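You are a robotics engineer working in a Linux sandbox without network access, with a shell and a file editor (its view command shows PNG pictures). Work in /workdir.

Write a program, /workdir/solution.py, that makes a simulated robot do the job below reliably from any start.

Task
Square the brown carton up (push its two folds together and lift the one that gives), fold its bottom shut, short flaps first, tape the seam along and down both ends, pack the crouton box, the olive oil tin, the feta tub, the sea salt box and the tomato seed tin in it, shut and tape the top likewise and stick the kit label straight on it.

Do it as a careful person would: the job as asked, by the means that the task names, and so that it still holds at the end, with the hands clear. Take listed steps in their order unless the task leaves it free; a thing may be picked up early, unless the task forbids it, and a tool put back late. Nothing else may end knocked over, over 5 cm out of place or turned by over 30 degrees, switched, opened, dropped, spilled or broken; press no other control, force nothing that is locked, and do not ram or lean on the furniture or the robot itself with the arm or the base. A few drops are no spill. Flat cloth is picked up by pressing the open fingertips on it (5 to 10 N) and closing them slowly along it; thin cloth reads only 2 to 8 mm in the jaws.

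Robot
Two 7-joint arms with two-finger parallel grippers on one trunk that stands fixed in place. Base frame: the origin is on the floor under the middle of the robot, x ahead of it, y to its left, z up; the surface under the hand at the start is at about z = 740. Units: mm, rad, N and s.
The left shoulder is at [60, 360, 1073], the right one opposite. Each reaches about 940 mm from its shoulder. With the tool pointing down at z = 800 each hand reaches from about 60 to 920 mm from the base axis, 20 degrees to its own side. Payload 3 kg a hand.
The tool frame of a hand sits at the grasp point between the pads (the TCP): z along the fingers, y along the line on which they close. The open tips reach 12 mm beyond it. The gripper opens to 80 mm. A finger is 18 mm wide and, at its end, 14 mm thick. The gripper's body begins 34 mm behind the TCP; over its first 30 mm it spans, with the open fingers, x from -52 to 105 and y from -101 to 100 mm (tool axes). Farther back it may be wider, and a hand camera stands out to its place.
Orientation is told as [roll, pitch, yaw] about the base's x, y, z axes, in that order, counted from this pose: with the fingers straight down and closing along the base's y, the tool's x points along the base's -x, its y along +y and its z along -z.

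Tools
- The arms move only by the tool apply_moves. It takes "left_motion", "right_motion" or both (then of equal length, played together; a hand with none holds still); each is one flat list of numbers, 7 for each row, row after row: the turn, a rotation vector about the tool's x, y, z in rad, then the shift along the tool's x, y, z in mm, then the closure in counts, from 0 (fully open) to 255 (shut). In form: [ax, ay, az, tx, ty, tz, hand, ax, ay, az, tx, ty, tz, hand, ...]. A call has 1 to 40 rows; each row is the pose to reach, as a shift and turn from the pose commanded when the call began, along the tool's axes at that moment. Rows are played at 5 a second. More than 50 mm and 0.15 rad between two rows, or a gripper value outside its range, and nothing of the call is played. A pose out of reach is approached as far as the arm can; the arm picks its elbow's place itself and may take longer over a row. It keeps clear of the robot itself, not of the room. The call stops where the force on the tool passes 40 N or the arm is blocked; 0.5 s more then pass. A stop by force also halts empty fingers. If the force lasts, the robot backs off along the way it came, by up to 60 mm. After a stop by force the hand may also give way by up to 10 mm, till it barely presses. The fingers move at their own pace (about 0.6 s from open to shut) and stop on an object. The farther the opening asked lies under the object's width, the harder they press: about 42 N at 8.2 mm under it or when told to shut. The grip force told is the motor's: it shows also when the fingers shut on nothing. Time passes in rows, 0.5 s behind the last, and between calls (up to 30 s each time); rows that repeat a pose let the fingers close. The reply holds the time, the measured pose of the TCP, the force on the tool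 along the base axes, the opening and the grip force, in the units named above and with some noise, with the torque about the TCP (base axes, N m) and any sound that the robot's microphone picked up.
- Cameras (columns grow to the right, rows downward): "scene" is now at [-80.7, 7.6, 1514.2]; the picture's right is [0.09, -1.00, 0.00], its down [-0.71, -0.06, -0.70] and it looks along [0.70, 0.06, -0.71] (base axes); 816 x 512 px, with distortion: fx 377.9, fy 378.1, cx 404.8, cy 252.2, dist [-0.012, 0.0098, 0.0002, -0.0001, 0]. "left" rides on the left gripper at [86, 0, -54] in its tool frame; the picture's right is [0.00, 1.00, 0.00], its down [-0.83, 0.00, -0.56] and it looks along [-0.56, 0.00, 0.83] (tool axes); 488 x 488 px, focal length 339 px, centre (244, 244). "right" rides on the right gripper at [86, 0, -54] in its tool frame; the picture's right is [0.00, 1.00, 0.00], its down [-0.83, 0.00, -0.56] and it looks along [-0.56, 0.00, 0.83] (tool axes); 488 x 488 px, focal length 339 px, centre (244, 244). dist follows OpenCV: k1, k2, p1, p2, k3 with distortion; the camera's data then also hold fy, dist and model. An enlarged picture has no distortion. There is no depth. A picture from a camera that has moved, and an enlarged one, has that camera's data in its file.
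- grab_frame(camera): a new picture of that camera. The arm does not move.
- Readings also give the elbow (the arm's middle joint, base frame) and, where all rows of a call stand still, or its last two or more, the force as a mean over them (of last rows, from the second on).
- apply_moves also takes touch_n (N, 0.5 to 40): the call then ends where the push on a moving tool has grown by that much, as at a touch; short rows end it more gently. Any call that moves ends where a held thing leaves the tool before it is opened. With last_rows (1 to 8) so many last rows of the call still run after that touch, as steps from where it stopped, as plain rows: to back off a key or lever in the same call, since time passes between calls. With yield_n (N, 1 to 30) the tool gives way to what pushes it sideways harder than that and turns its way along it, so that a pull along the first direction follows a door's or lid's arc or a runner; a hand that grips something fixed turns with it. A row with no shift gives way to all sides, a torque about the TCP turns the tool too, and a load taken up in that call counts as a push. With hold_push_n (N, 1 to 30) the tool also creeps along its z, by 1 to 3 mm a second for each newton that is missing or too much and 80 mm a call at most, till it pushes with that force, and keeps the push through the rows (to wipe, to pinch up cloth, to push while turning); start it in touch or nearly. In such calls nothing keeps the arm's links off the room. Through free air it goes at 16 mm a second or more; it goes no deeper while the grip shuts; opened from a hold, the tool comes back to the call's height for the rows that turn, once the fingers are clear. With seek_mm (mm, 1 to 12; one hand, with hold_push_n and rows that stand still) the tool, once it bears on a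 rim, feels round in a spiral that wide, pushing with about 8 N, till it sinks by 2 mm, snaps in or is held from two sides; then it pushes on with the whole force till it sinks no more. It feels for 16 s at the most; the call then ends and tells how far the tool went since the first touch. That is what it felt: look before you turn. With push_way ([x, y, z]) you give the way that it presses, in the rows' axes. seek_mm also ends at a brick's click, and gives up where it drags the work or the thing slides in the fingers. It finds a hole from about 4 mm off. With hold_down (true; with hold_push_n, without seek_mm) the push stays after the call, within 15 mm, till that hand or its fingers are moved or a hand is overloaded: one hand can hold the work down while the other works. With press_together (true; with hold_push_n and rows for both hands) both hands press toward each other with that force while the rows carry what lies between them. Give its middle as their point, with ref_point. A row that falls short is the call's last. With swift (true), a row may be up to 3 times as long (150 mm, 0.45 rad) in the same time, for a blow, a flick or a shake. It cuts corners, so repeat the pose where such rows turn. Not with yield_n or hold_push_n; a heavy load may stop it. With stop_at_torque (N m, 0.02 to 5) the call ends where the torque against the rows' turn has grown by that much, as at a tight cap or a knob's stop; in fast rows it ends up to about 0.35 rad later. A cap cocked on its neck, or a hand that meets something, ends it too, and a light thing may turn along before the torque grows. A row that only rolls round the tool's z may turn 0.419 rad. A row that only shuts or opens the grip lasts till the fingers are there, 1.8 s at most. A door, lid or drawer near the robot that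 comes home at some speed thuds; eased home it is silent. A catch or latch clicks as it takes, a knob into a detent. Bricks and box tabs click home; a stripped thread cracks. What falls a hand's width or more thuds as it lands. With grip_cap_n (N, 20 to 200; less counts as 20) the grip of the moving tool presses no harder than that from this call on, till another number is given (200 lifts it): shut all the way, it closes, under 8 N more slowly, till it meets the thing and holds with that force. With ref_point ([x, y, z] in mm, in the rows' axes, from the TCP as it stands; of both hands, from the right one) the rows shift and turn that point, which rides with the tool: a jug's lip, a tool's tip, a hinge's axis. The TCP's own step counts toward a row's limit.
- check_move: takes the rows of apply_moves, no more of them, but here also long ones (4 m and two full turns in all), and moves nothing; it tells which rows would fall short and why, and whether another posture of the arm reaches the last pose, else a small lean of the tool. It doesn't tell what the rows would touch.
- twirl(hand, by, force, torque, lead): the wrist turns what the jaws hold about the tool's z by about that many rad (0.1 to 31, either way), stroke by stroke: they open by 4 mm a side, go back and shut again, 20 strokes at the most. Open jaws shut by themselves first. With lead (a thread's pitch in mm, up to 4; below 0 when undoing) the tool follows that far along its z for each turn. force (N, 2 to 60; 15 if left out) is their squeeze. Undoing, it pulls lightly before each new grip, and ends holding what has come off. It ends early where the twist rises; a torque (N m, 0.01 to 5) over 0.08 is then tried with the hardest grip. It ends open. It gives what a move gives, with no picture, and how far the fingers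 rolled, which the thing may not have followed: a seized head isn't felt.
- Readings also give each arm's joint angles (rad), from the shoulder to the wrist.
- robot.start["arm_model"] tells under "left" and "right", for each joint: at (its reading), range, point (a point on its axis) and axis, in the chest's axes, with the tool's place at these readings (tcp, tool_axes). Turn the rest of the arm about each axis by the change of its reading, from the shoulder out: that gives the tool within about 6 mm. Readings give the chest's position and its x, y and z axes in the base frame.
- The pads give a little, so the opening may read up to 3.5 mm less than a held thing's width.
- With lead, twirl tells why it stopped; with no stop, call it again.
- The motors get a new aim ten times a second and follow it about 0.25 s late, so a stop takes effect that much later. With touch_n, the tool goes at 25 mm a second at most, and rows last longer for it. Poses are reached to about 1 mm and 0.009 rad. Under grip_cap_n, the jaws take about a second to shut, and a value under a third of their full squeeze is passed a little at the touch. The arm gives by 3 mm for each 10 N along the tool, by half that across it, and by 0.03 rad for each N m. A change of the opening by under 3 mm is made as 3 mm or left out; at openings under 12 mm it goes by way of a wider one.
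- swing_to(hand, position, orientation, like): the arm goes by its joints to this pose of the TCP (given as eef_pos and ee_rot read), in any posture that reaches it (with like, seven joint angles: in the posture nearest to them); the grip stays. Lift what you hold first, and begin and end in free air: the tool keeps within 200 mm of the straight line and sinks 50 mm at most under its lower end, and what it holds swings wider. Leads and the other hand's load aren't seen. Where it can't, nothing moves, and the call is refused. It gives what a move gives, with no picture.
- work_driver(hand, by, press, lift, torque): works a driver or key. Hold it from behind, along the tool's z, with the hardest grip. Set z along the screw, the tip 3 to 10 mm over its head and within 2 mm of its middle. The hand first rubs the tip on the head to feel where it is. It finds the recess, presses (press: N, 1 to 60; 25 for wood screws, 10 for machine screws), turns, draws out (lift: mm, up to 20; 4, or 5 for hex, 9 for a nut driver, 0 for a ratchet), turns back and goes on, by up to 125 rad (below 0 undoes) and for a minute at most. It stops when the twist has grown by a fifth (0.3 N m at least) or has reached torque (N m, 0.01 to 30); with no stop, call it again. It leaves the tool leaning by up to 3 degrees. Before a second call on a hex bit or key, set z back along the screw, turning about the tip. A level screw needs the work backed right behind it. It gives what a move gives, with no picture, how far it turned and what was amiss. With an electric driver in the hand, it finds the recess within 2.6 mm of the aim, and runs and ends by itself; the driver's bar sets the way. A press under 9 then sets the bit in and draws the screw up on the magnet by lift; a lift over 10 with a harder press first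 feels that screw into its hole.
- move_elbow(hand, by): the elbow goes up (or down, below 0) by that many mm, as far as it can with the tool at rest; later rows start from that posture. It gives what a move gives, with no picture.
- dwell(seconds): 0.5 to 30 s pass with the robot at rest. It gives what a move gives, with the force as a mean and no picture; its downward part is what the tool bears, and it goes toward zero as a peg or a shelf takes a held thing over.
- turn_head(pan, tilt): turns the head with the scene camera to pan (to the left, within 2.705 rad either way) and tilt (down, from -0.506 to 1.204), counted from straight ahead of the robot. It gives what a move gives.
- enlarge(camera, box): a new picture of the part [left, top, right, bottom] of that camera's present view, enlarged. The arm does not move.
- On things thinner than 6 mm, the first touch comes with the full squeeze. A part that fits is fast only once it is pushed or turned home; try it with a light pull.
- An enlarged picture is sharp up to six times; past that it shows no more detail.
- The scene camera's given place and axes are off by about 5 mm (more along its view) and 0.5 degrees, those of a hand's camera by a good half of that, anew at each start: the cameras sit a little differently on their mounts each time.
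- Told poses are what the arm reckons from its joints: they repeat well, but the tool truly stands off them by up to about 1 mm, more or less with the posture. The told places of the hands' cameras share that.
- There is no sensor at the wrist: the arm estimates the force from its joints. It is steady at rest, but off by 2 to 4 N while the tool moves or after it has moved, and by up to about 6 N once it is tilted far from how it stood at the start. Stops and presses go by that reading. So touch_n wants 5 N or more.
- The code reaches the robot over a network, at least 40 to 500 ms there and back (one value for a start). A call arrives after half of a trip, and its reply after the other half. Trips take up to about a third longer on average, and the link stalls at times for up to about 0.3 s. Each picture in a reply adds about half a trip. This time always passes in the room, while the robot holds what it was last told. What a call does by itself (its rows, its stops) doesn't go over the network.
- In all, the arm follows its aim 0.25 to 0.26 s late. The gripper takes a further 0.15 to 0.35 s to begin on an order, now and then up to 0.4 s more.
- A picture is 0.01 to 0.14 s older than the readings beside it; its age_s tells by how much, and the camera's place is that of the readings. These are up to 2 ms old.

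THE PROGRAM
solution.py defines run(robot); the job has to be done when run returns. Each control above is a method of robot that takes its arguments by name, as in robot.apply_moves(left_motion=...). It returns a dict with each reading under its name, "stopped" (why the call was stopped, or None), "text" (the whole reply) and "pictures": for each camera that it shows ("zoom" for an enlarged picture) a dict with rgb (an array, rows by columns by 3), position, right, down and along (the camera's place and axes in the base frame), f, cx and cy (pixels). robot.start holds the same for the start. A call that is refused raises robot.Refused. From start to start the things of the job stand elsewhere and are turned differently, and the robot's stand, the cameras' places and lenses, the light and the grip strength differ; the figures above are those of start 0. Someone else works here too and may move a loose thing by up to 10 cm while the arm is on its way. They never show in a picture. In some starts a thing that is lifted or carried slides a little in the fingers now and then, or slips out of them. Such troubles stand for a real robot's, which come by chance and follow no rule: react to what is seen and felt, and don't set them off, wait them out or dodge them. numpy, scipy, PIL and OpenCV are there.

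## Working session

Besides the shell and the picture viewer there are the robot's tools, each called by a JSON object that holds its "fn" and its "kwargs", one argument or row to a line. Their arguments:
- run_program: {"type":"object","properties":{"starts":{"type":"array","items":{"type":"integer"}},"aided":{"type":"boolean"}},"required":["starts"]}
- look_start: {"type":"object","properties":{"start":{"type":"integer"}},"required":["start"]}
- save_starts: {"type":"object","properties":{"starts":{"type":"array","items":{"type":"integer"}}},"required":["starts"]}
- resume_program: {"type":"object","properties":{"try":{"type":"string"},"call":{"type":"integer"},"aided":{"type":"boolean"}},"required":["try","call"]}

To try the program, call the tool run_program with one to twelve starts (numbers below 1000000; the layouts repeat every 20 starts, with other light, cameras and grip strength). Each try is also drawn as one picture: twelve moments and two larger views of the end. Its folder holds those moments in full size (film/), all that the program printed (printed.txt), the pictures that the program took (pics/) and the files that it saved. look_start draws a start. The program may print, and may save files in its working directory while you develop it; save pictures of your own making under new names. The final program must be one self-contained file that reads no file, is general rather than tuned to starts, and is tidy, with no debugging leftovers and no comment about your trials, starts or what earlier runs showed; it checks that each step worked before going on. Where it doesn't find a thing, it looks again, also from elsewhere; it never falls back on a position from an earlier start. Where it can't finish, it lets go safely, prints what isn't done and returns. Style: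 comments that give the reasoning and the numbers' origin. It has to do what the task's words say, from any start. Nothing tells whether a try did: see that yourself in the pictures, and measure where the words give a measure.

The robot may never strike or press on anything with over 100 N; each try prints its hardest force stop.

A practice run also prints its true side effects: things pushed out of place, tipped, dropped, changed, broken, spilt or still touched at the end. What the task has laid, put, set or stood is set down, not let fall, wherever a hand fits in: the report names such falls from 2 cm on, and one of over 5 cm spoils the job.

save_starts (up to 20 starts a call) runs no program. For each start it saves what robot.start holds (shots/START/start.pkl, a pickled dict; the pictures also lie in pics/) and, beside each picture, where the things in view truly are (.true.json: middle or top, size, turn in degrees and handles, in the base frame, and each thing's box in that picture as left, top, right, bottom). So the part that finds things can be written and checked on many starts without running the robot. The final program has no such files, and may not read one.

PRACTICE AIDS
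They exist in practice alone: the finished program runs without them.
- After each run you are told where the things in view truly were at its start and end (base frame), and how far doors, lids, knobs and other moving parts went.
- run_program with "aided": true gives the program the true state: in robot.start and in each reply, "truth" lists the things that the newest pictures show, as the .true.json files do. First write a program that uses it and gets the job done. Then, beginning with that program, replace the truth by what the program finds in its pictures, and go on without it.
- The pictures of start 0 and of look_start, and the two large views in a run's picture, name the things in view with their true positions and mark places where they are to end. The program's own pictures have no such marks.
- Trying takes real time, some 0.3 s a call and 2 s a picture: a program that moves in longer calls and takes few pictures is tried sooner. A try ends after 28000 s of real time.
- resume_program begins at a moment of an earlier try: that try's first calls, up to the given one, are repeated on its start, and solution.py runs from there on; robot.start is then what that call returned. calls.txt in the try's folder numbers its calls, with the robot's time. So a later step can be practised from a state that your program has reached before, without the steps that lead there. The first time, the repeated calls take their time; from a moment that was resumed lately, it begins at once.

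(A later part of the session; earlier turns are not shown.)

```bash
cd /workdir && cat src/40_steps.py src/45_plan.py
```

```text
# ---------------------------------------------------------------------------------------------
# Where the hands go on the carton
#
# It is 240 by 170 inside, of 3.5 mm card; its walls are 101 high and its flaps 87 long. The hinges
# lie on the inner faces, those of the long flaps 4 mm above those of the short ones.

CARD, LONG, SHORT, FLAP = 3.5, 240, 170, 87
END, FLANK = LONG / 2 + CARD, SHORT / 2 + CARD  # the outer faces, from the middle
TAPE, TAIL = 48, 56  # the tape's width, and how far it is to go down the ends
CREASED, SHUT = (48, 48, 86, 86), (90, 90, 90, 90)  # the flaps as they spring back, and under the tape


def tip_on(point, normal, r, opening):
    """The step that puts the fingertips' rear edge at a point of a face with this outward normal.

    That edge is the one away from the camera. Where the front edge would cut into the face, the
    tips rest on that one.
    """
    return np.array(point, float) - r @ (-9, 0, 12) + normal * max(0, -18 * (r[:, 0] @ normal)), r, opening


def placed(step, origin, frame):
    return origin + frame @ step[0], frame @ step[1], step[2]


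def pair(steps):
    """Steps of (left, right) as the two paths of a move."""
    return dict(zip(HANDS, zip(*steps)))


def leaning(side, lean):
    """Fingers down, camera toward +y or -y, and the wrist leaning that way."""
    return axes((0, -side * sin(lean), -cos(lean)), (0, side * cos(lean), -sin(lean)))


# The fingers take the folds this far toward the bottom flaps. When the tube has been stood on end,
# the hands, then upright, end that much higher over the things on the table.
FOLD_OFFSET, FOLD_OPENING = 22, 20


def folds(flat, angle, gap=0, up=0):
    """Both hands at the folds of the carton as it opens; angle is that inside the folds.

    The crease between the lower walls stays on the table. The right fold is the one that gives: the
    right fingers lean over it, so as to push on its upper layer, and lift it as they push. From 55
    degrees on the long wall rises too, which keeps the line between the folds level.
    """
    tilt = max(0, min(angle - 55, np.interp(angle, (55, 90, 120), (16, 35, 45))))
    crease = np.array([-FOLD_OFFSET, -35, TABLE + 5 + up])
    left = crease + Z + LONG * np.array([0, cos(tilt), sin(tilt)])
    right = crease + SHORT * np.array([0, -cos(angle - tilt), sin(angle - tilt)])
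    # The arms give under the 10 N that it takes to start the folds; after that it takes 2 N.
    squeeze = (np.interp(angle, (2, 8, 14, 25, 60, 90), (2, 4, 3, 0, -2, -3)) - gap) * unit(left - right)
    steps = []
    for side, point, lean, height in ((1, left, np.interp(angle - tilt, (55, 80, 90), (4, 35, 55)), 2.8),
                                      (-1, right, np.interp(angle, (0, 50, 90, 135), (-12, -20, 0, 50)), 9)):
        r = leaning(side, lean)
        step = (point - side * squeeze - r @ (-9, 0, 12 - height), r, FOLD_OPENING)
        steps.append(placed(step, np.r_[flat[:2], 0], rz(flat[2])))
    return steps


def tube_grip(centre, frame, gap, lean=78):
    """Both hands on the short walls of the tube, opened to its stop at 135 degrees.

    There it is rigid, and the folds lie straight across from each other. The fingers hold on a
    wall only within some 15 degrees of its normal.
    """
    return [placed(tip_on((-FOLD_OFFSET, s * (FLANK + gap), 8 * s), s * Y, leaning(s, lean), FOLD_OPENING), centre, frame)
            for s in (1, -1)]


def tube_turn(xy, yaw):
    """The tube is stood on end in the air, bottom flaps up. Its corners sweep a radius of 220 mm."""
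    return [tube_grip(np.r_[xy, TABLE + 290], rz(yaw * u) @ ry(90 * u), -4) for u in np.linspace(0, 1, 7)]


def tube_release(xy, yaw):
    """The hands leave the tube that stands on end. It follows them for 45 mm."""
    return [tube_grip(np.r_[xy, TABLE + 137 + up], rz(yaw) @ ry(90), gap)
            for gap, up in ((-4, 0), (30, 0), (70, 25), (75, 190))]


class Carton:
    """The squared carton: x across the seam and away from the robot, y along it to the left.

    Heights count from the hinges of the upper short flaps. Bottom up, it stands on its top flaps.
    """

    def __init__(self, xy, yaw, bottom_up, skew=0, flaps=(0, 0, 0, 0), taped=False):
        self.xy, self.yaw, self.bottom_up, self.skew, self.taped = np.array(xy, float), yaw, bottom_up, skew, taped
        self.flaps = np.array(flaps, float)  # near, far, right, left; 0 is upright and 90 is shut
        self.origin = np.r_[self.xy, TABLE + (182.5 if bottom_up else 98.5)]
        self.frame = rz(yaw)

    def with_flaps(self, flaps, taped=False):
        return Carton(self.xy, self.yaw, self.bottom_up, self.skew, flaps, taped)

    def step(self, step):
        return placed(step, self.origin, self.frame)

    def at(self, local):
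        return self.origin + np.asarray(local, float) @ self.frame.T

    def box(self, local):
        """A block that is told in its axes, but by its height over the floor."""
        return Box(self.frame @ local.centre + np.r_[self.xy, 0], self.frame @ local.axes, 2 * local.half)

    def block(self):
        """All the room that it takes up."""
        rise = FLAP * cos(min(self.flaps.min(), 90)) + 8
        return standing(self.xy, self.yaw, (2 * FLANK + 4, 2 * END + 4 + SHORT * abs(sin(self.skew)),
                                            self.origin[2] + rise - TABLE))

    def outline(self):
        """Its edges and its panels."""
        edges, panels, askew = [], [], rz(self.skew)
        sides = [(s * SHORT / 2 * askew @ X, s * X, LONG, 4) for s in (-1, 1)]
        sides += [(s * LONG / 2 * Y, s * askew @ Y, SHORT, 0) for s in (-1, 1)]
        for (middle, out, width, level), bent in zip(sides, self.flaps):
            hinge = self.at(middle + level * Z)
            for length, angle, inset in ((TABLE - hinge[2], 0, -1), (FLAP, bent, 5)):
                frame = self.frame @ axes(Z * cos(angle) - out * sin(angle), out * cos(angle) + Z * sin(angle))
                panels.append(Box(hinge + frame @ (CARD / 2, 0, length / 2), frame, (CARD, width - inset, abs(length))))
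                rim = np.array([(1, 1, -1), (1, 1, 1), (1, -1, 1), (1, -1, -1), (1, 1, -1)]) * panels[-1].half
                edges.append(line(*panels[-1].at(rim[:5 if length < 0 else 4])))
            edges.append(line(*panels[-1].at(rim[1:3] * (-1, 1, 1))))
        if self.taped:  # the walls and the long flaps' ends still show, and so do the tape's edges
            edges = edges[::3] + [e[::2] for e in edges[1:6:3]] + [line(*self.lane(s * TAPE / 2)) for s in (1, -1)]
        return np.concatenate(edges), panels

    def lane(self, x):
        """The corners of a line that runs with the tape, x off its middle."""
        return self.at([(x, -END, 7.5 - TAIL), (x, -END, 7.5), (x, END, 7.5), (x, END, 7.5 - TAIL)])

    def view_from(self, side):
        """A hand over one end, its camera looking down into the carton."""
        return self.step((np.array([0, side * 190, 165.0]), leaning(side, 0), 80))

    def short_flap_grip(self, side, opening, up=0):
        """Jaws from above over a short flap, 30 mm down it."""
        return self.step((np.array([0, side * (END - CARD / 2), 69 + up]), rz(self.skew) @ DOWN, opening))

    def straddle(self, side, angle, radius, opening, roll=0, gap=0, out=0, up=0):
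        """A hand at one end, its jaws astride the near long flap's side edge.

        The inner finger is on the short flap, which stands at the angle, at the radius from its
        hinge. roll turns the hand with the long flap.
        """
        r = axes((0, -side * cos(25), -sin(25)), Z)
        along, normal = np.array([0, -side * sin(angle), cos(angle)]), np.array([0, side * cos(angle), sin(angle)])
        point = (-FLANK + CARD / 2, side * (LONG / 2 + out), up) + along * radius + normal * (CARD + gap)
        hinge = np.array([-SHORT / 2, 0, 4])
        return self.step(placed(shifted(tip_on(point, normal, r, opening), -hinge), hinge, ry(roll)))

    def folding(self, side):
        """The way of a hand while it holds the short flaps down and bends the near long flap over them."""
        down = lambda *roll, **more: self.straddle(side, 89.5, 22.5, 0, *roll, **more)
        way = [self.straddle(side, 0, 35, 24, gap=35, up=110), self.straddle(side, 0, 35, 24, gap=35), down(), down(38)]
        if side < 0:
            return way + [down(34, up=25, out=50)]
        return way + [down(34, up=42), down(54, up=42), down(54, up=42, out=50)]

    def push(self, side, angle, gap=0):
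        """Shut fingers on a long flap: the right hand's on the near one (side -1), the left's on the far one.

        The hands stand back to back, as close as they can, so that their pushes hardly turn the carton.
        The right one leans toward the robot, out of the far flap's way. The fingertips, 28 mm across,
        roll from their inner edge to their outer one and never slide.
        """
        along, normal = np.array([-side * sin(angle), 0, cos(angle)]), np.array([side * cos(angle), 0, sin(angle)])
        r = ry(-28 * (side < 0)) @ leaning(side, 15)
        edge = -14 if r[:, 1] @ normal > -0.01 else 14
        point = (side * SHORT / 2, side * 28, 4) + along * (54 - edge)
        return self.step((point + normal * (CARD + gap) - r @ (-9, edge, 12), r, 0))

    def fingers_on(self, side, x, y, height, opening, lean=0):
        """Fingertips over the shut top, the camera and the lean toward the hand's own end."""
        return self.step(tip_on((x, y, 7.5 + height), Z, leaning(side, lean), opening))

    def steadying(self, height):
        """The left hand on the far flap, beyond the reach of the gun as it goes down the left end."""
        return self.fingers_on(1, 45, -50, height, 17)

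    def gun(self, y, height, angle):
        """The gun's origin and axes with its roller across the seam; at angle 0 it points down."""
        ahead = np.array([0, sin(angle), -cos(angle)])
        return self.at((0, y, 7.5 + height)), self.frame @ axes(-X, ahead)

    def inside(self, y, z, opening, lean=0):
        """A hand in the open carton. It is 157 deep with its camera and fits only at x = 26."""
        return self.at((26, y, z - self.origin[2])), self.frame @ rx(lean) @ DOWN, opening

    def label(self, laid, up=0, opening=0, away=0):
        """The left hand as it rolls the label out over the near flap and half of the tape."""
        r = axes((0, -cos(62), -sin(62)), X)
        return self.step((np.array([-42, laid - 57, 7.5 + up]) - r[:, 2] * (109.5 - laid + away), r, opening))


def find_carton(views, guess, others, spread):
    """The carton near the guess, and the share of its edges that were seen.

    spread: how far off the guess may be in place, in yaw, in skew and in the flaps' angles.
    """
    def carton(x):
        return Carton(x[:2], x[2], guess.bottom_up, x[3], x[4:], guess.taped)

    x = np.r_[guess.xy, guess.yaw, guess.skew, guess.flaps]
    spread = np.repeat(spread, (2, 1, 1, 4)) * np.repeat((1, not guess.taped), 4)
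    # The flaps are fitted when the place is known, as the search is surer with fewer unknowns.
    for part in ((1, 1, 1, 1, 0, 0, 0, 0), (0, 0, 0, 0, 1, 1, 1, 1), (0.3,) * 8):
        x, quality = fit(lambda x: carton(x).outline(), x, spread * part + 1e-3, views, others, 12, (1, 0.3))
    return carton(x), quality


def search_carton(views, guess, others, spread):
    """Like find_carton, for a carton that may have been moved by 100 mm and turned."""
    def carton(x):
        return Carton(x[:2], x[2], guess.bottom_up, guess.skew, guess.flaps, guess.taped)

    shifts = [s for s in grid_of(range(-105, 106, 30), range(-105, 106, 30), (-14, 0, 14)) if norm(s[:2]) < 125]
    fits = [fit(lambda x: carton(x).outline(), np.r_[guess.xy, guess.yaw] + s, (11, 11, 5), views, others, 30, (1,))
            for s in shifts]
    return max((find_carton(views, carton(x), others, spread) for x, _ in sorted(fits, key=lambda f: -f[1])[:4]),
               key=lambda f: f[1])


def taped_share(views, c):
    """The shares of the right tail, the seam and the left tail that show tape.

    Tape takes the blue out of the card's colour. Where it glares, another picture shows that.
    """
    def blue(view, points):
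        r, _, b = np.moveaxis(view.light(view.project(points)), -1, 0)
        return b - r

    shares = []
    for leg, normal in enumerate(np.array([-Y, Z, Y]) @ c.frame.T):
        lines = np.array([np.linspace(*c.lane(x)[leg:leg + 2], 14)[1:-1] for x in (-38, -14, 14, 38)])
        step = np.zeros(lines.shape[1])
        for v in views:
            if unit(v.eye - lines[0, 0]) @ normal > 0.15:
                b = blue(v, lines)
                step = np.maximum(step, (b[::3].max(0) - b[1:3].max(0)) * v.shows(lines).all(0))
        if DEBUG: DEBUG.append(step.round(2))  # DEV
        shares.append(np.mean(step > 0.25))
    return np.array(shares)


def wall_grip(centre, yaw, roll, gap, tilt=None):
    """Open jaws against both end walls; roll turns the carton over, about its seam.

    The wrists lean up by 12 degrees at both ends of the turn; the camera starts below.
    """
    tilt = 12 * (roll / 90 - 1) if tilt is None else tilt
    return [placed(tip_on((0, s * (END + gap), 9), s * Y, axes((0, -s * cos(tilt), sin(tilt)), -Z), 80),
                   centre, rz(yaw) @ ry(roll)) for s in (1, -1)]


def turn_over(start, goal, height, gap=-3.3):
    """The steps that turn the carton over; it is held at this height when bottom up."""
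    top = TABLE + 235  # its open flaps then clear the feeder
    steps = [wall_grip(np.r_[start.xy, z], start.yaw, 0, gap) for z in (height, top)]
    steps += [wall_grip(np.r_[start.xy + (goal.xy - start.xy) * u, top], start.yaw + (goal.yaw - start.yaw) * u,
                        180 * u, gap) for u in np.linspace(0, 1, 13)[1:]]
    return steps + [wall_grip(np.r_[goal.xy, 2 * TABLE + 190 - height], goal.yaw, 180, gap)]


# The jaws take the handle at its front end, near the gun's centre of weight. They lean 25 degrees
# toward the roller, which keeps the wrist within its range all the way round the carton.
GUN_GRIP = (np.array([-176, 32.7, 5.0]), ry(-25) @ DOWN @ rz(180), 0)


def gun_at(pose, grip):
    """The gun's origin and axes, from the pose of the hand and its grip."""
    frame = pose[1] @ grip[1].T
    return pose[0] - frame @ grip[0], frame


def find_gun_grip(views, pose, guess):
    """How the hand holds the gun, or None. The handle can slide and tip in the jaws."""
    def grip(x):
        return guess[0] + (x[0], 0, x[1]), ry(x[2]) @ guess[1], 0

    def model(x):
        origin, frame = gun_at(pose, grip(x))
        return origin + edges @ frame.T, gun_boxes(origin, frame)[:4]

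    edges = np.concatenate([GUN_EDGES, ring((*ROLL, -24.5), 54.3, 20), ring((0, 0, -24.5), 12.4, 8)])
    fits = [fit(model, (0, 0, 0), spread, views, (), 3) for spread in ((1.5, 1.5, 1), (5, 4, 4), (9, 6, 7))]
    x, quality = max(fits, key=lambda f: f[1])
    note('gun grip', _f(x, 1), 'q%.2f' % quality)  # DEV
    return grip(x) if quality > 0.42 else None


# The roller's way (y, height, the gun's angle): up the right end, along the seam, down the left end.
TAPE_WAY = [(-175, -50, 5), (-136, -50, 5), (-136, 12, 5), (0, 12, 5), (112, 12, 5), (112, 12, -58), (136, 12, -58),
            (136, -62, -58), (136, -62, -35), (175, -30, -35)]


def label_grip(label, opening):
    """The label's first 28.5 mm stand out over the feeder's bar and tip up into the slanting jaws."""
    r = axes((cos(50), 0, -sin(50)), Y)
    return placed((np.array([-28.5, 0, 0]) - 25 * r[:, 2], r, opening), np.r_[label[:2], LABEL_LEVEL], rz(label[2]))


# ---------------------------------------------------------------------------------------------
# Choosing where to work

ROOM_NEEDED = 14  # between a hand and a thing: twice what the pictures and the arm may be off
WRIST_SKIN = np.array([(48 * cos(a), 48 * sin(a), z) for a in range(0, 360, 20) for z in range(-240, -110, 20)])


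def underside(steps, boxes=()):
    """The lowest points, one for each 8 mm square, of the hands at the steps and of the blocks."""
    p = np.concatenate([np.r_[hand_points(s), s[0] + WRIST_SKIN @ s[1].T] for s in steps] + [skin(b) for b in boxes])
    p = p[p[:, 2].argsort()]
    return p[np.unique((p[:, :2] / 8).round(), axis=0, return_index=True)[1]]


def spread_out(points, places):
    """Points given about the origin, at each of the places (x, y, yaw)."""
    return points @ np.swapaxes(rz(places[:, 2]), 1, 2) + np.c_[places[:, :2], 0 * places[:, 2]][:, None]


def grid_of(xs, ys, yaws):
    return np.array(list(itertools.product(xs, ys, yaws)), float)


def margin(other=None, **paths):
    """The least margin of the arms along their paths, each in its best posture."""
    return min(follow(filled([path], 80, 0.3)[0], hand, (), other)[1].max(initial=-1) for hand, path in paths.items())


def taping_margin(c):
    """The margin of the arms in taping. It is least where they cross, as the tape goes down the left end."""
    run = [placed(GUN_GRIP, *c.gun(*way)) for way in TAPE_WAY]
    first, worst, _ = follow(filled([run], 80, 0.3)[0], 'right')
    if worst.max(initial=-1) < 0:
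        return -1
    crossing = follow(filled([run[:7]], 80, 0.3)[0], 'right')[2][posture_worth(first, worst).argmax()]
    # The robot keeps its arms some 8 mm further apart than their balls are.
    return min(worst.max(), margin(all_balls(crossing, 'right', NO_LOAD), left=[c.steadying(70), c.steadying(-8)]) - 0.08)


def grasp(box, turned):
    """Jaws from above across one of the goods, with 7 mm to spare on each side and their tips 17 mm down it."""
    return box.at((0, 0, box.half[2] - 5)), box.axes @ rz(turned) @ DOWN, min(80, 2 * box.half[1] + 14)


def gap_to(blocks, *steps):
    points = np.concatenate([hand_points(s) for s in steps])
    return min(box.distance(points).min() for box in blocks)


def graspable(box, blocks):
    return max(gap_to(blocks, grasp(box, turned)) for turned in (0, 180)) >= 7


class Choice:
    """A place with its cost, the goods that are in the way there, and the room that is needed."""

    def __init__(self, place, cost, hinder, zone):
        self.place, self.cost, self.hinder, self.zone = place, cost, hinder, zone


class Room:
    """What stands on the table, as lists of blocks by name, and the choice of places between it."""

    def __init__(self, things, front):
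        self.things, self.front = things, front

    def without(self, *names):
        return Room({name: boxes for name, boxes in self.things.items() if name not in names}, self.front)

    def blocks(self):
        return [box for boxes in self.things.values() for box in boxes]

    def gap(self, points):
        return min(box.distance(points).min() for box in self.blocks())

    def crowding(self, points, places, need=ROOM_NEEDED):
        """For each thing, by how much it is too near to the points at each of the places."""
        short = {}
        for name, boxes in self.things.items():
            gap = np.full(len(places), float(need))
            for box in boxes:
                low = points[points[:, 2] < box.corners()[:, 2].max() + need]
                if len(low):
                    close = np.flatnonzero(norm(places[:, :2] - box.centre[:2])
                                           < norm(low[:, :2]).max() + norm(box.half) + need)
                    for i in np.array_split(close, len(close) // 100 + 1):
                        gap[i] = np.minimum(gap[i], box.distance(spread_out(low, places[i])).min(1, initial=need))
            short[name] = need - gap
        return short

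    def sweeping(self, size, start, places):
        """Like crowding, for a block that is slid to the places. It may stay as near as it lies now."""
        rim = skin(standing((0, 0), 0, size))
        rim = rim[(oblong(rim[:, :2], 0, size[:2]) > -1) & (rim[:, 2] > TABLE + size[2] - 1)]
        rim[:, 2] = TABLE + 10
        now = self.crowding(rim, start[None], 8)
        along = [self.crowding(rim, start + (places - start) * part, 8) for part in (0.2, 0.4, 0.7, 1)]
        return {name: 6 * np.maximum(0, np.max([a[name] for a in along], 0) - now[name] - 1) for name in now}

    def overhang(self, places, size):
        """The cost of standing with a footprint of this size within 15 mm of the table's edge."""
        depth = size[0] / 2 * np.abs(cos(places[:, 2])) + size[1] / 2 * np.abs(sin(places[:, 2]))
        return 20 * np.maximum(0, self.front + 15 + depth - places[:, 0])

    def choose(self, places, cost, zone, margin_at, *more):
        """The cheapest place. Too little room costs, and so does a margin in the joints under 0.2 rad.

        To set one of the goods aside costs 100, or 200 if it is hard to get at. more: further results of crowding.
        """
        short = self.crowding(zone, places)
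        for name, s in itertools.chain(*(m.items() for m in more)):
            short[name] = np.maximum(short[name], s)
        for name, s in short.items():
            if name in GOODS:
                cost = cost + np.where(s > 3, 200 - 100 * graspable(self.things[name][0], self.without(name).blocks()), 10 * s)
            else:
                cost = cost + 15 * s + 3 * s * s
        best, least = None, np.inf
        for i in np.argsort(cost)[:150]:
            if cost[i] >= least:
                break
            least, best = min((least, best), (cost[i] + np.interp(margin_at(places[i]), (-1, 0, 0.1, 0.2), (3000, 400, 60, 0)), i))
        return Choice(places[best], least, {name for name in short if name in GOODS and short[name][best] > 3},
                      spread_out(zone, places[best:best + 1])[0])

    def for_squaring(self, flat):
        """Where to square the carton, which can be slid there."""
        places = np.r_[[flat], flat * (1, 1, 0) + grid_of(range(-200, 61, 20), range(-120, 221, 20),
                                                          np.unique([-8, 0, 8, round(flat[2])]))]
        way = norm((places - flat) * (1, 1, 2))
        steps = [s for angle in (2, 20, 55, 75, 100, 126) for s in folds((0, 0, 0), angle)] + folds((0, 0, 0), 2, gap=9)
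        choice = self.choose(places, 0.3 * way + 30 * (way > 0) + self.overhang(places, (130, 413)), underside(steps),
                             lambda p: margin(**pair([folds(p, angle) for angle in (2, 55, 90, 126)])),
                             self.sweeping((275, 413, 13), flat, places))
        choice.zone = np.concatenate([choice.zone] + [skin(flat_block(p)) for p in np.linspace(flat, choice.place, 4)])
        return choice

    def for_carton(self, height, bottom_up, other=None, fixed=None):
        """Where the carton is to stand before or after it is turned over with a grip at this height.

        other: its place at the other end of the turn, if that is known. fixed: it stands there, taped.
        """
        places = grid_of(range(490, 691, 20), range(-160, 121, 20), range(10, 36, 5)) if fixed is None else fixed[None]
        c = Carton((0, 0), 0, bottom_up)
        roll, level = (0, height) if bottom_up else (180, 2 * TABLE + 190 - height)
        zone = underside([s for gap in (0, 20) for s in wall_grip(Z * level, 0, roll, gap)],
                         [standing((0, 0), 0, (200, 262, 10)), standing((0, 0), 0, (310, 250, 10), TABLE + 180)])
        # By the time that the top is shut the goods are inside, and for the tape the gun is in the hand.
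        folding = self.without(*GOODS).crowding(underside(c.folding(1) + c.folding(-1) + [c.push(1, 0, 30)]), places)
        guns = [c.gun(*way) for way in TAPE_WAY]
        taping = self.without('tape gun', *GOODS).crowding(
            underside([placed(GUN_GRIP, *g) for g in guns], [b for g in guns for b in gun_boxes(*g)]), places)

        def margin_at(p):
            there = Carton(p[:2], p[2], bottom_up)
            ends = there, there if other is None else Carton(other[:2], other[2], not bottom_up)
            least = 1 if fixed is not None else taping_margin(there)
            return least if least < 0 else min(least, margin(**pair(turn_over(*ends[::1 if bottom_up else -1], height))))

        # The arms have most freedom with the carton about here.
        cost = norm((places - (595, -10, 22)) * (0.25, 0.2, 1.5)) + self.overhang(places, (2 * FLANK, 2 * END))
        return self.choose(places, cost, zone, margin_at, *(folding, taping) * (fixed is None))

    def for_turning(self, start=None):
        """The height of the grip, and the places before and after the carton is turned over."""
        options = []
        for height in (850, 865, 880):
            after = self.for_carton(height, False, start)
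            before = self.without(*after.hinder).for_carton(height, True, after.place, start)
            options.append((height, before, after))
        return min(options, key=lambda o: o[1].cost + o[2].cost)

    def for_tube(self, goal):
        """Where to stand the tube on end, before it is squared and carried to its goal."""
        places = goal * (1, 1, 0) + grid_of(range(-80, 81, 20), range(-100, 101, 20), range(20, 51, 10))
        zone = underside([s for steps in tube_release((0, 0), 0) for s in steps],
                         [standing((0, 0), -44, (200, 300, 10)), standing((0, 0), -64, (130, 385, 10))])
        cost = norm((places - np.r_[goal[:2], 45]) * (0.2, 0.2, 1)) + self.overhang(places - (0, 0, 44), (200, 300))
        return self.choose(places, cost, zone, lambda p: margin(**pair(tube_turn(p[:2], p[2]) + tube_release(p[:2], p[2]))))

    def for_good(self, box, avoid, sliding=False):
        """One of the goods at a place nearby where it can be grasped, clear of the points to avoid."""
        start = np.r_[box.centre[:2], box.yaw()]
        if sliding:
            places = start + grid_of(range(-120, 121, 15), range(-120, 121, 15), [0])
        else:
            places = start + grid_of(range(-300, 301, 25), range(-300, 301, 25), range(-60, 91, 30))
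        own = standing((0, 0), 0, 2 * box.half)
        short = [self.crowding(underside([grasp(own, turned)], [own]), places) for turned in (0, 180)]
        cost = 50 * np.minimum(*[sum(s.values()) for s in short]) + norm((places - start) * (1, 1, 0.3))
        if sliding:
            cost += 20 * sum(self.sweeping(2 * box.half, start, places).values())
        rim = spread_out(own.corners()[::2] * (1, 1, 0) + TABLE * Z, places)
        rim = np.concatenate([rim, (rim + rim[:, [1, 3, 0, 2]]) / 2], 1)
        nearest = cKDTree(avoid[avoid[:, 2] < TABLE + 60][:, :2]).query(rim[..., :2])[0].min(1)
        cost += 30 * np.maximum(0, 35 - nearest) + self.overhang(places, 2 * box.half + 30)
        # A hand reaches well up to 700 mm from its shoulder.
        cost += 10 * np.maximum(0, np.hypot(places[:, 0] - SHOULDER[0], np.abs(places[:, 1]) + SHOULDER[1]) - 700)
        best = places[cost.argmin()]
        return standing(best, best[2], 2 * box.half)
```

```bash
cd /workdir && cat src/50_job.py src/55_goods.py src/70_pack.py
```

```text
# ---------------------------------------------------------------------------------------------
# Keeping track of the table

def above(x, y, z, yaw=0, pitch=0, hand='left'):
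    """A step with open jaws pointing down, told for the left hand and mirrored for the right."""
    return np.array([x, y * SIDE[hand], z], float), rz(yaw * SIDE[hand]) @ ry(pitch) @ DOWN, 80


STAND_BY = (380, 540, 1100)  # here a hand is out of the head's sight of the table
# Turning the hands between the pictures tells where the cameras sit on them.
FIRST_LOOKS = (STAND_BY, (430, 330, 1080), (450, 240, 1080, -60), (600, 260, 1080, -130), (520, 300, 1060, -50, 30),
               (560, 190, 1100, 0, -8))
FURTHER_LOOKS = ((450, 520, 1020, 0, 15), (620, 480, 1020, -50, 15), (420, 400, 1000, 50), (680, 330, 1050, -20, 20),
                 (340, 200, 1020, 0, 15))


CLEAR_LEVEL = TABLE + 290  # over the flaps of the carton, whichever way up it stands
CARTON_SEEN = 0.42  # a right fit shows over half of the edges, a wrong one a third at most


class Job:
    """The robot, and where the things were last seen."""

    def __init__(self, robot):
        self.arms = Arms(robot)
        self.eyes = Eyes(self.arms)
        self.room, self.seen, self.views = Room({}, 0), {}, []
        self.carton = self.clutter = self.tube_place = self.work_place = None
        self.gun_home = None
        self.zones = []  # points that the hands and the carton are going to need
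        self.aloft = False  # whether the carton is in the air between the hands
        self.held, self.grip = {}, {}  # for each hand: the name of what it holds, and how it holds it
        self.packed = {}  # the goods in the carton, as blocks in its axes

    def put(self, name, place):
        self.seen[name], self.room.things[name] = place, THINGS[name][1](place)

    def remove(self, name):
        self.room.things.pop(name, None)

    def hold(self, hand, name, grip, balls):
        self.remove(name)
        self.held[hand], self.grip[hand], self.arms.load[hand] = name, grip, np.array(balls, float)
        self.arms.width[hand] = self.arms.opening(hand)

    def let_go(self, hand, opening):
        self.held.pop(hand, None)
        self.arms.width.pop(hand, None)
        self.arms.load[hand] = NO_LOAD
        self.arms.jaws(**{hand: opening})

    def withdraw(self, why):
        """After a stop, take the hands out of the work. What they still hold, they keep."""
        arms = self.arms
        if self.aloft:
            self.aloft = False
            arms.move(touch=8, **{h: [shifted(arms.aim[h], -160 * Z)] for h in HANDS})
        arms.take(arms.robot.dwell(seconds=1.5))  # jaws that have lost a thing shut, and the thing comes to rest
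        for hand in HANDS:
            if self.held.get(hand) == 'kit label':
                if f'({hand} hand): the held thing left' in why:
                    self.let_go(hand, 14)
            elif arms.opening(hand) < max(10, arms.width.get(hand, 0) - 8):
                self.let_go(hand, arms.opening(hand) + 14)
        for hand in HANDS[::-1]:  # the left hand may be holding the carton against the right one
            centres, radii = arms.balls(hand)
            low = CLEAR_LEVEL - (centres[:, 2] - radii)[len(ARM_RADII):].min()
            if low > 0:
                arms.ease(6, **{hand: [shifted(back(arms.aim[hand], 30), 20 * Z)]})
                arms.ease(25, **{hand: [shifted(arms.aim[hand], max(0, low - 20) * Z)]})

    def attempt(self, step, *more):
        """Do a step; where a move of it is stopped, withdraw and do it again."""
        why = None
        for _ in range(5):
            try:
                if why:
                    self.withdraw(why)
                return step(self, *more)
            except (Stopped, self.arms.robot.Refused) as stop:
                why = str(stop)
                note('AGAIN', step.__name__, why[:90], [f'{f.name}:{f.lineno}' for f in _tb.extract_tb(stop.__traceback__)[1:]])  # DEV
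        raise Unfinished(why)

    def round_about(self, *without):
        """The room with the carton in it, and without these things."""
        room = self.room.without(*without)
        room.things['carton'] = [self.carton.block()] if self.carton else []
        return room

    def blocks(self, *without):
        return self.round_about(*without).blocks()

    def go(self, **paths):
        """Take the hands, one after the other, to the first steps of their paths."""
        for hand, path in paths.items():
            self.arms.travel(hand, path, self.room.blocks() + (self.carton.outline()[1] if self.carton else []), len(paths) == 1)

    def stand_by(self, *hands):
        self.go(**{h: [above(*STAND_BY, hand=h)] for h in hands})

    def seek(self, name, views, reach=None):
        """Find a thing within reach of where it was, or anywhere."""
        find, _, size = THINGS[name]
        area = WHOLE_TABLE if reach is None else near(THINGS[name][1](self.seen[name])[0].centre, size + reach)
        place = find(views, area, self.blocks(name))
        if place is not None:
            self.put(name, place)
        return place is not None

    def search(self, names, views=(), hands=HANDS):
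        """Look from more and more places till the things are found."""
        views = list(views)
        for look in (None,) + FURTHER_LOOKS:
            if look:
                self.go(**{h: [above(*look, hand=h)] for h in hands})
                views += [self.eyes.hand(h) for h in hands]
            names = [name for name in names if not self.seek(name, views)]
            if not names:
                return
        raise Unfinished('cannot find the ' + ' or the '.join(names))

    def find_again(self, name):
        hands = [h for h in HANDS if h not in self.held]
        self.remove(name)
        self.arms.lift(CLEAR_LEVEL, *hands)
        self.stand_by(*hands)
        self.search([name], self.overview() + [self.eyes.hand(h) for h in hands], hands)

    def look(self, name, hands):
        """Look at a thing again from where the hands are; tells by how much it has moved."""
        old = THINGS[name][1](self.seen[name])
        views = [self.eyes.hand(h) for h in hands]
        if not self.seek(name, views, 15):
            views.append(self.eyes.scene(near(old[0].centre, THINGS[name][2] + 120)))
            if not self.seek(name, views, 120):
                self.find_again(name)
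                return np.inf
        return max(cdist(a.corners(), b.corners()).min(1).max() for a, b in zip(old, self.room.things[name]))

    def overview(self):
        return [self.eyes.scene((300, 1000, y - 200, y + 200), TABLE + 120) for y in (430, 0, -430)]

    def look_round(self):
        """Someone may have moved something; tells whether it is so."""
        self.stand_by(*HANDS)
        views, before = self.overview() + [self.eyes.hand(h) for h in HANDS], dict(self.room.things)
        for name in THINGS.keys() & before.keys():
            old = self.seen[name]
            if self.seek(name, views, 15) or self.seek(name, views, 120):
                if cdist(before[name][0].corners(), self.room.things[name][0].corners()).min(1).max() < 9:
                    self.put(name, old)  # that came from closer pictures
        return any(norm(before[name][0].centre - self.room.things[name][0].centre) > 0 for name in before)

    def see_carton(self, hands, spread=(5, 3, 1, 4)):
        """Measure the carton from where the hands are; tells by how much its corners have moved."""
        old, blocks = self.carton, self.room.blocks()
        self.views = [self.eyes.hand(h) for h in hands] + [self.eyes.scene(near(old.xy, 190), old.origin[2] + FLAP)]
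        # Once the flaps are creased, tape may hold them down or not.
        guesses = [old] + [old.with_flaps(CREASED if old.taped else SHUT, not old.taped)] * int(old.flaps.min() > 30)
        c, quality = max((find_carton(self.views, g, blocks, spread) for g in guesses), key=lambda f: f[1])
        if quality < CARTON_SEEN:
            note('carton not there q%.2f' % quality)  # DEV
            self.views[-1] = self.eyes.scene(near(old.xy, 290), old.origin[2] + FLAP)
            c, quality = max((search_carton(self.views, g, blocks, spread) for g in guesses), key=lambda f: f[1])
        note('carton', _f(c.xy), _f([c.yaw, c.skew], 1), _f(c.flaps), c.taped, 'q%.2f' % quality, true_carton())  # DEV
        if quality < CARTON_SEEN:
            raise Unfinished('cannot find the carton')
        self.carton = c
        return norm(c.xy - old.xy) + 2.6 * abs(c.yaw - old.yaw)

    def look_at_carton(self, guess, spread=(7, 4, 1, 4)):
        """Measure the carton well, with the hands over its ends."""
        self.carton = guess
        for _ in range(3):
            self.go(**{h: [self.carton.view_from(SIDE[h])] for h in HANDS})
            if self.see_carton(HANDS, spread) < 50:
                break
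        return self.carton

    def come_to_carton(self, paths):
        """Take the hands to the first steps of paths(carton), and see that it has stayed where it was."""
        for _ in range(4):
            c = self.carton
            self.go(**paths(c))
            if self.see_carton(list(paths(c))) < 7:
                self.carton = c
                return c
            if not self.held:
                self.look_at_carton(self.carton)
        raise Unfinished('the carton does not stay in its place')


def survey(job):
    """Look at the table from all sides, calibrate the cameras and find everything."""
    arms, eyes = job.arms, job.eyes
    arms.move(FAST, **{h: [(np.r_[arms.aim[h][0][:2] - (30, 0), STAND_BY[2]], arms.aim[h][1], 80),
                           above(*STAND_BY, hand=h)] for h in HANDS})
    eyes.aim_head()
    views = job.overview()
    for look in FIRST_LOOKS:
        arms.move(FAST, **{h: [above(*look, hand=h)] for h in HANDS})
        views += [eyes.hand(h) for h in HANDS]
    eyes.mounts, eyes.tints = calibrate(views), tints(views)
    for v in views:
        v.tint(eyes.tints[v.camera])
    job.search(THINGS, views)
    job.room.front = find_front(views, job.blocks())
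    leaflet = find_leaflet(views, job.room.front)
    if leaflet:  # only an obstacle, which need not be there
        job.room.things['leaflet'] = [leaflet]
    job.clutter = find_clutter(views, job.blocks(), job.room.front)


# ---------------------------------------------------------------------------------------------
# Handling the goods

CARRY_LEVEL = TABLE + 270  # the goods then pass over the open flaps
GENTLE = 20  # the lightest grip there is; the goods are light cartons and tubs


def drag(arms, force, **paths):
    """Press on a thing with the fingertips and draw it along: they hold better than the table does."""
    arms.move(25, **{h: [shifted(p[0], 14 * Z)] for h, p in paths.items()})
    arms.move(CREEP, **{h: [shifted(p[0], 4 * Z)] for h, p in paths.items()})
    if arms.press(force, 16, **{h: -Z for h in paths}):
        arms.move(**{h: [shifted(s, arms.aim[h][0] - p[0][0]) for s in p] for h, p in paths.items()})
    arms.nudge(**{h: 12 * Z for h in paths})
    arms.nudge(FAST, **{h: 90 * Z for h in paths})


def hand_for(box):
    return 'left' if box.centre[1] > -60 else 'right'


def easiest(hand, options, blocks):
    """Of several paths, the one with most room for the hand and most freedom for the arm."""
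    def worth(path):
        return min(gap_to(blocks, *path), 14) + 25 * min(margin(**{hand: [shifted(path[0], 70 * Z)] + path}), 0.4)

    return max(options, key=worth)


def draw_out(job, name):
    """Slide one of the goods to where the hand has room to grasp it. If it is hemmed in, a neighbour goes first."""
    def slid(*without):
        """Where it would go without these things, and whether it could be grasped there."""
        goal = job.round_about(name, *without).for_good(box, job.clutter, sliding=True)
        return goal, graspable(goal, job.blocks(name, *without))

    box, hand = job.seen[name], hand_for(job.seen[name])
    goal, helps = slid()
    if not helps:
        for other in sorted(GOODS.keys() & job.room.things.keys() - {name}, key=lambda n: norm(job.seen[n].centre - box.centre)):
            if graspable(job.seen[other], job.blocks(other)) and slid(other)[1]:
                return job.attempt(set_aside, other, skin(standing(box.centre, 0, (260, 260, 1))))
    by = goal.centre - box.centre
    presses = [(box.at((0, 0, box.half[2] + 12)), rz(yaw) @ ry(lean) @ DOWN, 12)
               for lean in (0, -12) for yaw in range(-180, 180, 15)]
    path = easiest(hand, [[p, shifted(p, by)] for p in presses], job.blocks(name))
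    job.go(**{hand: [shifted(path[0], 70 * Z)] + path})
    if job.look(name, [hand]) < 12:
        box = job.seen[name]
        drag(job.arms, 6, **{hand: [shifted(p, box.at((0, 0, box.half[2] + 12)) - path[0][0]) for p in path]})
        job.put(name, Box(box.centre + by, box.axes, 2 * box.half))


def tipping(box, step):
    """The steps that tip a block from its side or end about a lower edge, well past its balance."""
    edge = box.centre - box.half[2] * Z - box.half[0] * step[1][:, 0]
    return [placed(shifted(step, -edge, 0), edge, rotmat(np.radians(a) * step[1][:, 1])) for a in range(11, 56, 11)]


def pick(job, name):
    """Take one of the goods from the table; tells with which hand. The grip is its block in the tool's axes."""
    arms = job.arms
    for hand, held in job.held.items():
        if held == name:
            return hand
    for _ in range(8):
        if name not in job.room.things:
            job.find_again(name)
        hand = hand_for(job.seen[name])

        def grasps():
            """What has fallen on its side or end is laid flat, unless it fits into the carton as it is."""
            box = job.seen[name]
            steps = [grasp(box, turned) for turned in (0, 180)]
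            return [[step] + tipping(box, step) * int(box.half[2] > box.half[0]) for step in steps]

        path = easiest(hand, grasps(), job.blocks(name))
        if gap_to(job.blocks(name), path[0]) < 7:
            draw_out(job, name)
            continue
        job.go(**{hand: [shifted(path[0], 70 * Z)] + path})
        arms.jaws(rest=0, cap=200, **{hand: path[0][2]})
        if job.look(name, [hand]) > 25:
            continue
        box, (step, *tips) = job.seen[name], min(grasps(), key=lambda g: distance(g[0], path[0])[1])
        if gap_to(job.blocks(name), step) < 4:
            continue
        arms.move(25, **{hand: [shifted(step, 45 * Z), shifted(step, 24 * Z)]})
        if not arms.move(touch=10, **{hand: [step]}):
            arms.jaws(cap=GENTLE, **{hand: 0})
            if tips:
                arms.move(6, **{hand: tips})
                job.remove(name)
            elif abs(arms.opening(hand) + 1.5 - 2 * box.half[1]) < 5:
                p, r = arms.pose(hand)
                job.hold(hand, name, Box((box.centre - p) @ r * (1, 0, 1), r.T @ box.axes, 2 * box.half),
                         [(0, 0, 14, norm(box.half))])
                arms.move(**{hand: [shifted(step, 20 * Z, 0)]})
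                arms.lift(TABLE + 170, hand)
                return hand
            arms.jaws(**{hand: step[2]})
        arms.nudge(25, **{hand: 70 * Z})
    raise Unfinished(f'cannot pick up the {name}')


def set_aside(job, name, *avoid):
    """Put one of the goods down where it is out of the way of the work, and of further points to avoid."""
    arms = job.arms
    hand = pick(job, name)
    box = job.round_about().for_good(job.seen[name], np.concatenate([job.clutter, *job.zones, *avoid]))
    step = easiest(hand, [[grasp(box, turned)] for turned in (0, 180)], job.blocks())[0]
    job.go(**{hand: [shifted(step, 70 * Z, 0), step]})
    arms.move(25, **{hand: [shifted(step, 15 * Z, 0)]})
    arms.move(CREEP, touch=8, **{hand: [shifted(step, 0, 0)]})
    job.let_go(hand, step[2])
    arms.nudge(25, **{hand: 70 * Z})
    job.put(name, box)


def clear_for(job, *choices):
    job.zones = [choice.zone for choice in choices]
    for name in GOODS:
        if any(name in choice.hinder for choice in choices):
            job.attempt(set_aside, name)


# ---------------------------------------------------------------------------------------------
# Turning the carton upright and packing it

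def turn_upright(job):
    arms, c = job.arms, job.carton
    job.look_round()
    height, before, after = job.room.for_turning(np.r_[c.xy, c.yaw])
    note('turn', height, *[f'[{_f(c.place)}] {c.cost:.0f} {c.hinder or ""}' for c in (before, after)])  # DEV
    clear_for(job, before, after)
    goal = Carton(after.place[:2], after.place[2], False, -c.skew)

    def grip(gap, up=0):
        return wall_grip(np.r_[c.xy, height + up], c.yaw, 0, gap)

    job.go(**pair([grip(18, 130)] + turn_over(c, goal, height)))
    if job.see_carton(HANDS) > 7:
        job.look_at_carton(job.carton)
        raise Stopped('the carton has been moved')
    job.carton = c
    arms.move(25, **pair([grip(18, 35)]))
    arms.move(**pair([grip(12), grip(6)]))
    free = {h: arms.force(h) for h in HANDS}
    arms.move(CREEP, **pair([grip(-3.3)]))
    note('wall grip', [_f((arms.force(h) - free[h]) @ c.frame) for h in HANDS])  # DEV
    *way, stood = turn_over(c, goal, height)
    job.aloft = True
    arms.move(18, **pair(way + [[shifted(s, 35 * Z) for s in stood]]))
    arms.move(**pair([[shifted(s, 8 * Z) for s in stood]]))
    arms.move(CREEP, **pair([stood]))
    job.aloft = False
    apart = {h: SIDE[h] * goal.frame @ Y for h in HANDS}
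    arms.nudge(6, **{h: 18 * apart[h] for h in HANDS})
    arms.nudge(25, **{h: 130 * Z + 20 * apart[h] for h in HANDS})
    job.look_at_carton(goal)


FLOOR = TABLE + 2 * CARD  # on the short flaps; between them the floor is one layer lower
RIM = TABLE + 98  # the underside of the short flaps when they are shut
LOWEST = TABLE + 44  # with the grasp point any lower, the wrist would sit on the open flaps


def see_packed(job, name, hand):
    """Look down into the carton for one of the goods, and note where it lies in it."""
    job.packed.pop(name, None)
    looks = [job.carton.inside(y, CARRY_LEVEL, 80) for y in (-35, 35)]  # two pictures tell how high it lies
    job.go(**{hand: looks})
    views = [job.eyes.hand(hand)]
    job.arms.move(25, **{hand: looks[1:]})
    job.see_carton([hand])
    c, views = job.carton, views + job.views[:1]
    walls = [standing(np.multiply(out, (SHORT / 2 + 60, LONG / 2 + 60)), 0, (*(420 - 300 * np.abs(out)), 185))
             for out in ((1, 0), (-1, 0), (0, 1), (0, -1))]  # thick, to shut out all that lies round the carton
    others = [c.box(b) for b in walls + list(job.packed.values())]
    box = find_good(name, views, near(c.xy, 150), others, FLOOR - 2)
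    if box:
        job.packed[name] = Box((box.centre - np.r_[c.xy, 0]) @ c.frame, c.frame.T @ box.axes, 2 * box.half)
    t = _P.truth[name]; note('packed', name, name in job.packed and _f([*job.packed[name].centre, job.packed[name].yaw(), 2 * job.packed[name].half[2]]), 'true', _f((np.array(t['centre']) - c.origin * (1, 1, 0)) @ c.frame), round(t['yaw'] - c.yaw), t['tilt'])  # DEV
    return name in job.packed


def push_to_end(job, hand, end, box):
    """The hand is too long to reach the ends; but jaws that open behind a thing push it there."""
    arms, c = job.arms, job.carton
    width, over = 2 * box.half[1], top_of(box) + 20
    arms.move(20, **{hand: [c.inside(0, over + 20, arms.aim[hand][2])]})
    arms.jaws(cap=200, **{hand: 0})
    arms.move(**{hand: [c.inside(-end * 26, over, 0, -end * 10)]})
    if not arms.move(touch=9, **{hand: [c.inside(-end * 26, LOWEST, 0, -end * 10)]}):
        last = end * (LONG / 2 - 4 - width - 54)  # a finger's outer face is 54 from the middle of the open jaws
        arms.move(6, **{hand: [c.inside(0, LOWEST, 0)] + [c.inside(last * u, LOWEST, 80 * u) for u in np.linspace(0, 1, 12)]})
        arms.move(6, **{hand: [c.inside(0, LOWEST + 5, 60)]})
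    return standing((26, end * (LONG / 2 - 4 - width / 2)), 0, 2 * box.half, FLOOR)


def lower_in(job, hand, end):
    """Set the thing down in the middle, on what lies there, or a little toward an end. Returns its block."""
    arms, held = job.arms, job.grip[hand]
    floor = max([FLOOR - CARD * (end == 0)] + [top_of(b) for b in job.packed.values()
                                              if b.distance(np.array([26, end * 20, b.centre[2]])) < 12])
    level = max(LOWEST, floor + held.centre[2] + held.half[2])
    c = job.come_to_carton(lambda c: {hand: [c.inside(0, CARRY_LEVEL, 0), c.inside(0, level, 0)]})
    arms.move(25, **{hand: [c.inside(0, TABLE + 180, 0)]})
    # Its fingers may have let the thing slide down, so the hand feels for the floor.
    if not arms.move(touch=9, **{hand: [c.inside(0, level + 24, 0), c.inside(end * 20, level + 10, 0, end * 9)]}):
        arms.move(CREEP, touch=7, **{hand: [c.inside(end * 20, level, 0, end * 9)]})
    note('lowered', 'level %.1f' % level, _f(arms.pose(hand)[0], 1), _f(arms.force(hand) @ c.frame), _f(arms.joints(hand), 1))  # DEV
    if arms.pose(hand)[0][2] > level + 19:
        raise Stopped('something is in the way in the carton')
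    job.let_go(hand, 2 * held.half[1] + 12)
    return standing((26, end * 28), 0, 2 * held.half, floor)


def put_in(job, name, end):
    """Pack one of the goods, unless it is there already, and see that it lies where it should."""
    arms, hand = job.arms, hand_for(job.seen[name])
    job.stand_by(*[h for h in HANDS if h != hand and abs(arms.aim[h][0][1]) < 400])
    lost = name not in job.room.things and name not in job.held.values()
    if not (lost and see_packed(job, name, hand)):
        hand = pick(job, name)
        box = lower_in(job, hand, end)
        if end:
            box = push_to_end(job, hand, end, box)
        arms.move(20, **{hand: [job.carton.inside(0, z, arms.aim[hand][2]) for z in (top_of(box) + 30, CARRY_LEVEL)]})
        if not see_packed(job, name, hand):
            raise Stopped(f'the {name} is not in the carton')
    if top_of(job.packed[name]) > RIM:
        raise Unfinished(f'the {name} stands too high in the carton')


def pack(job):
    """The two long things go to the ends; the other three are stacked between them, 90 mm high."""
    for name, end in zip(GOODS, (1, -1, 0, 0, 0)):
        if name not in job.packed:
            job.attempt(put_in, name, end)
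    job.look_at_carton(job.carton)
```

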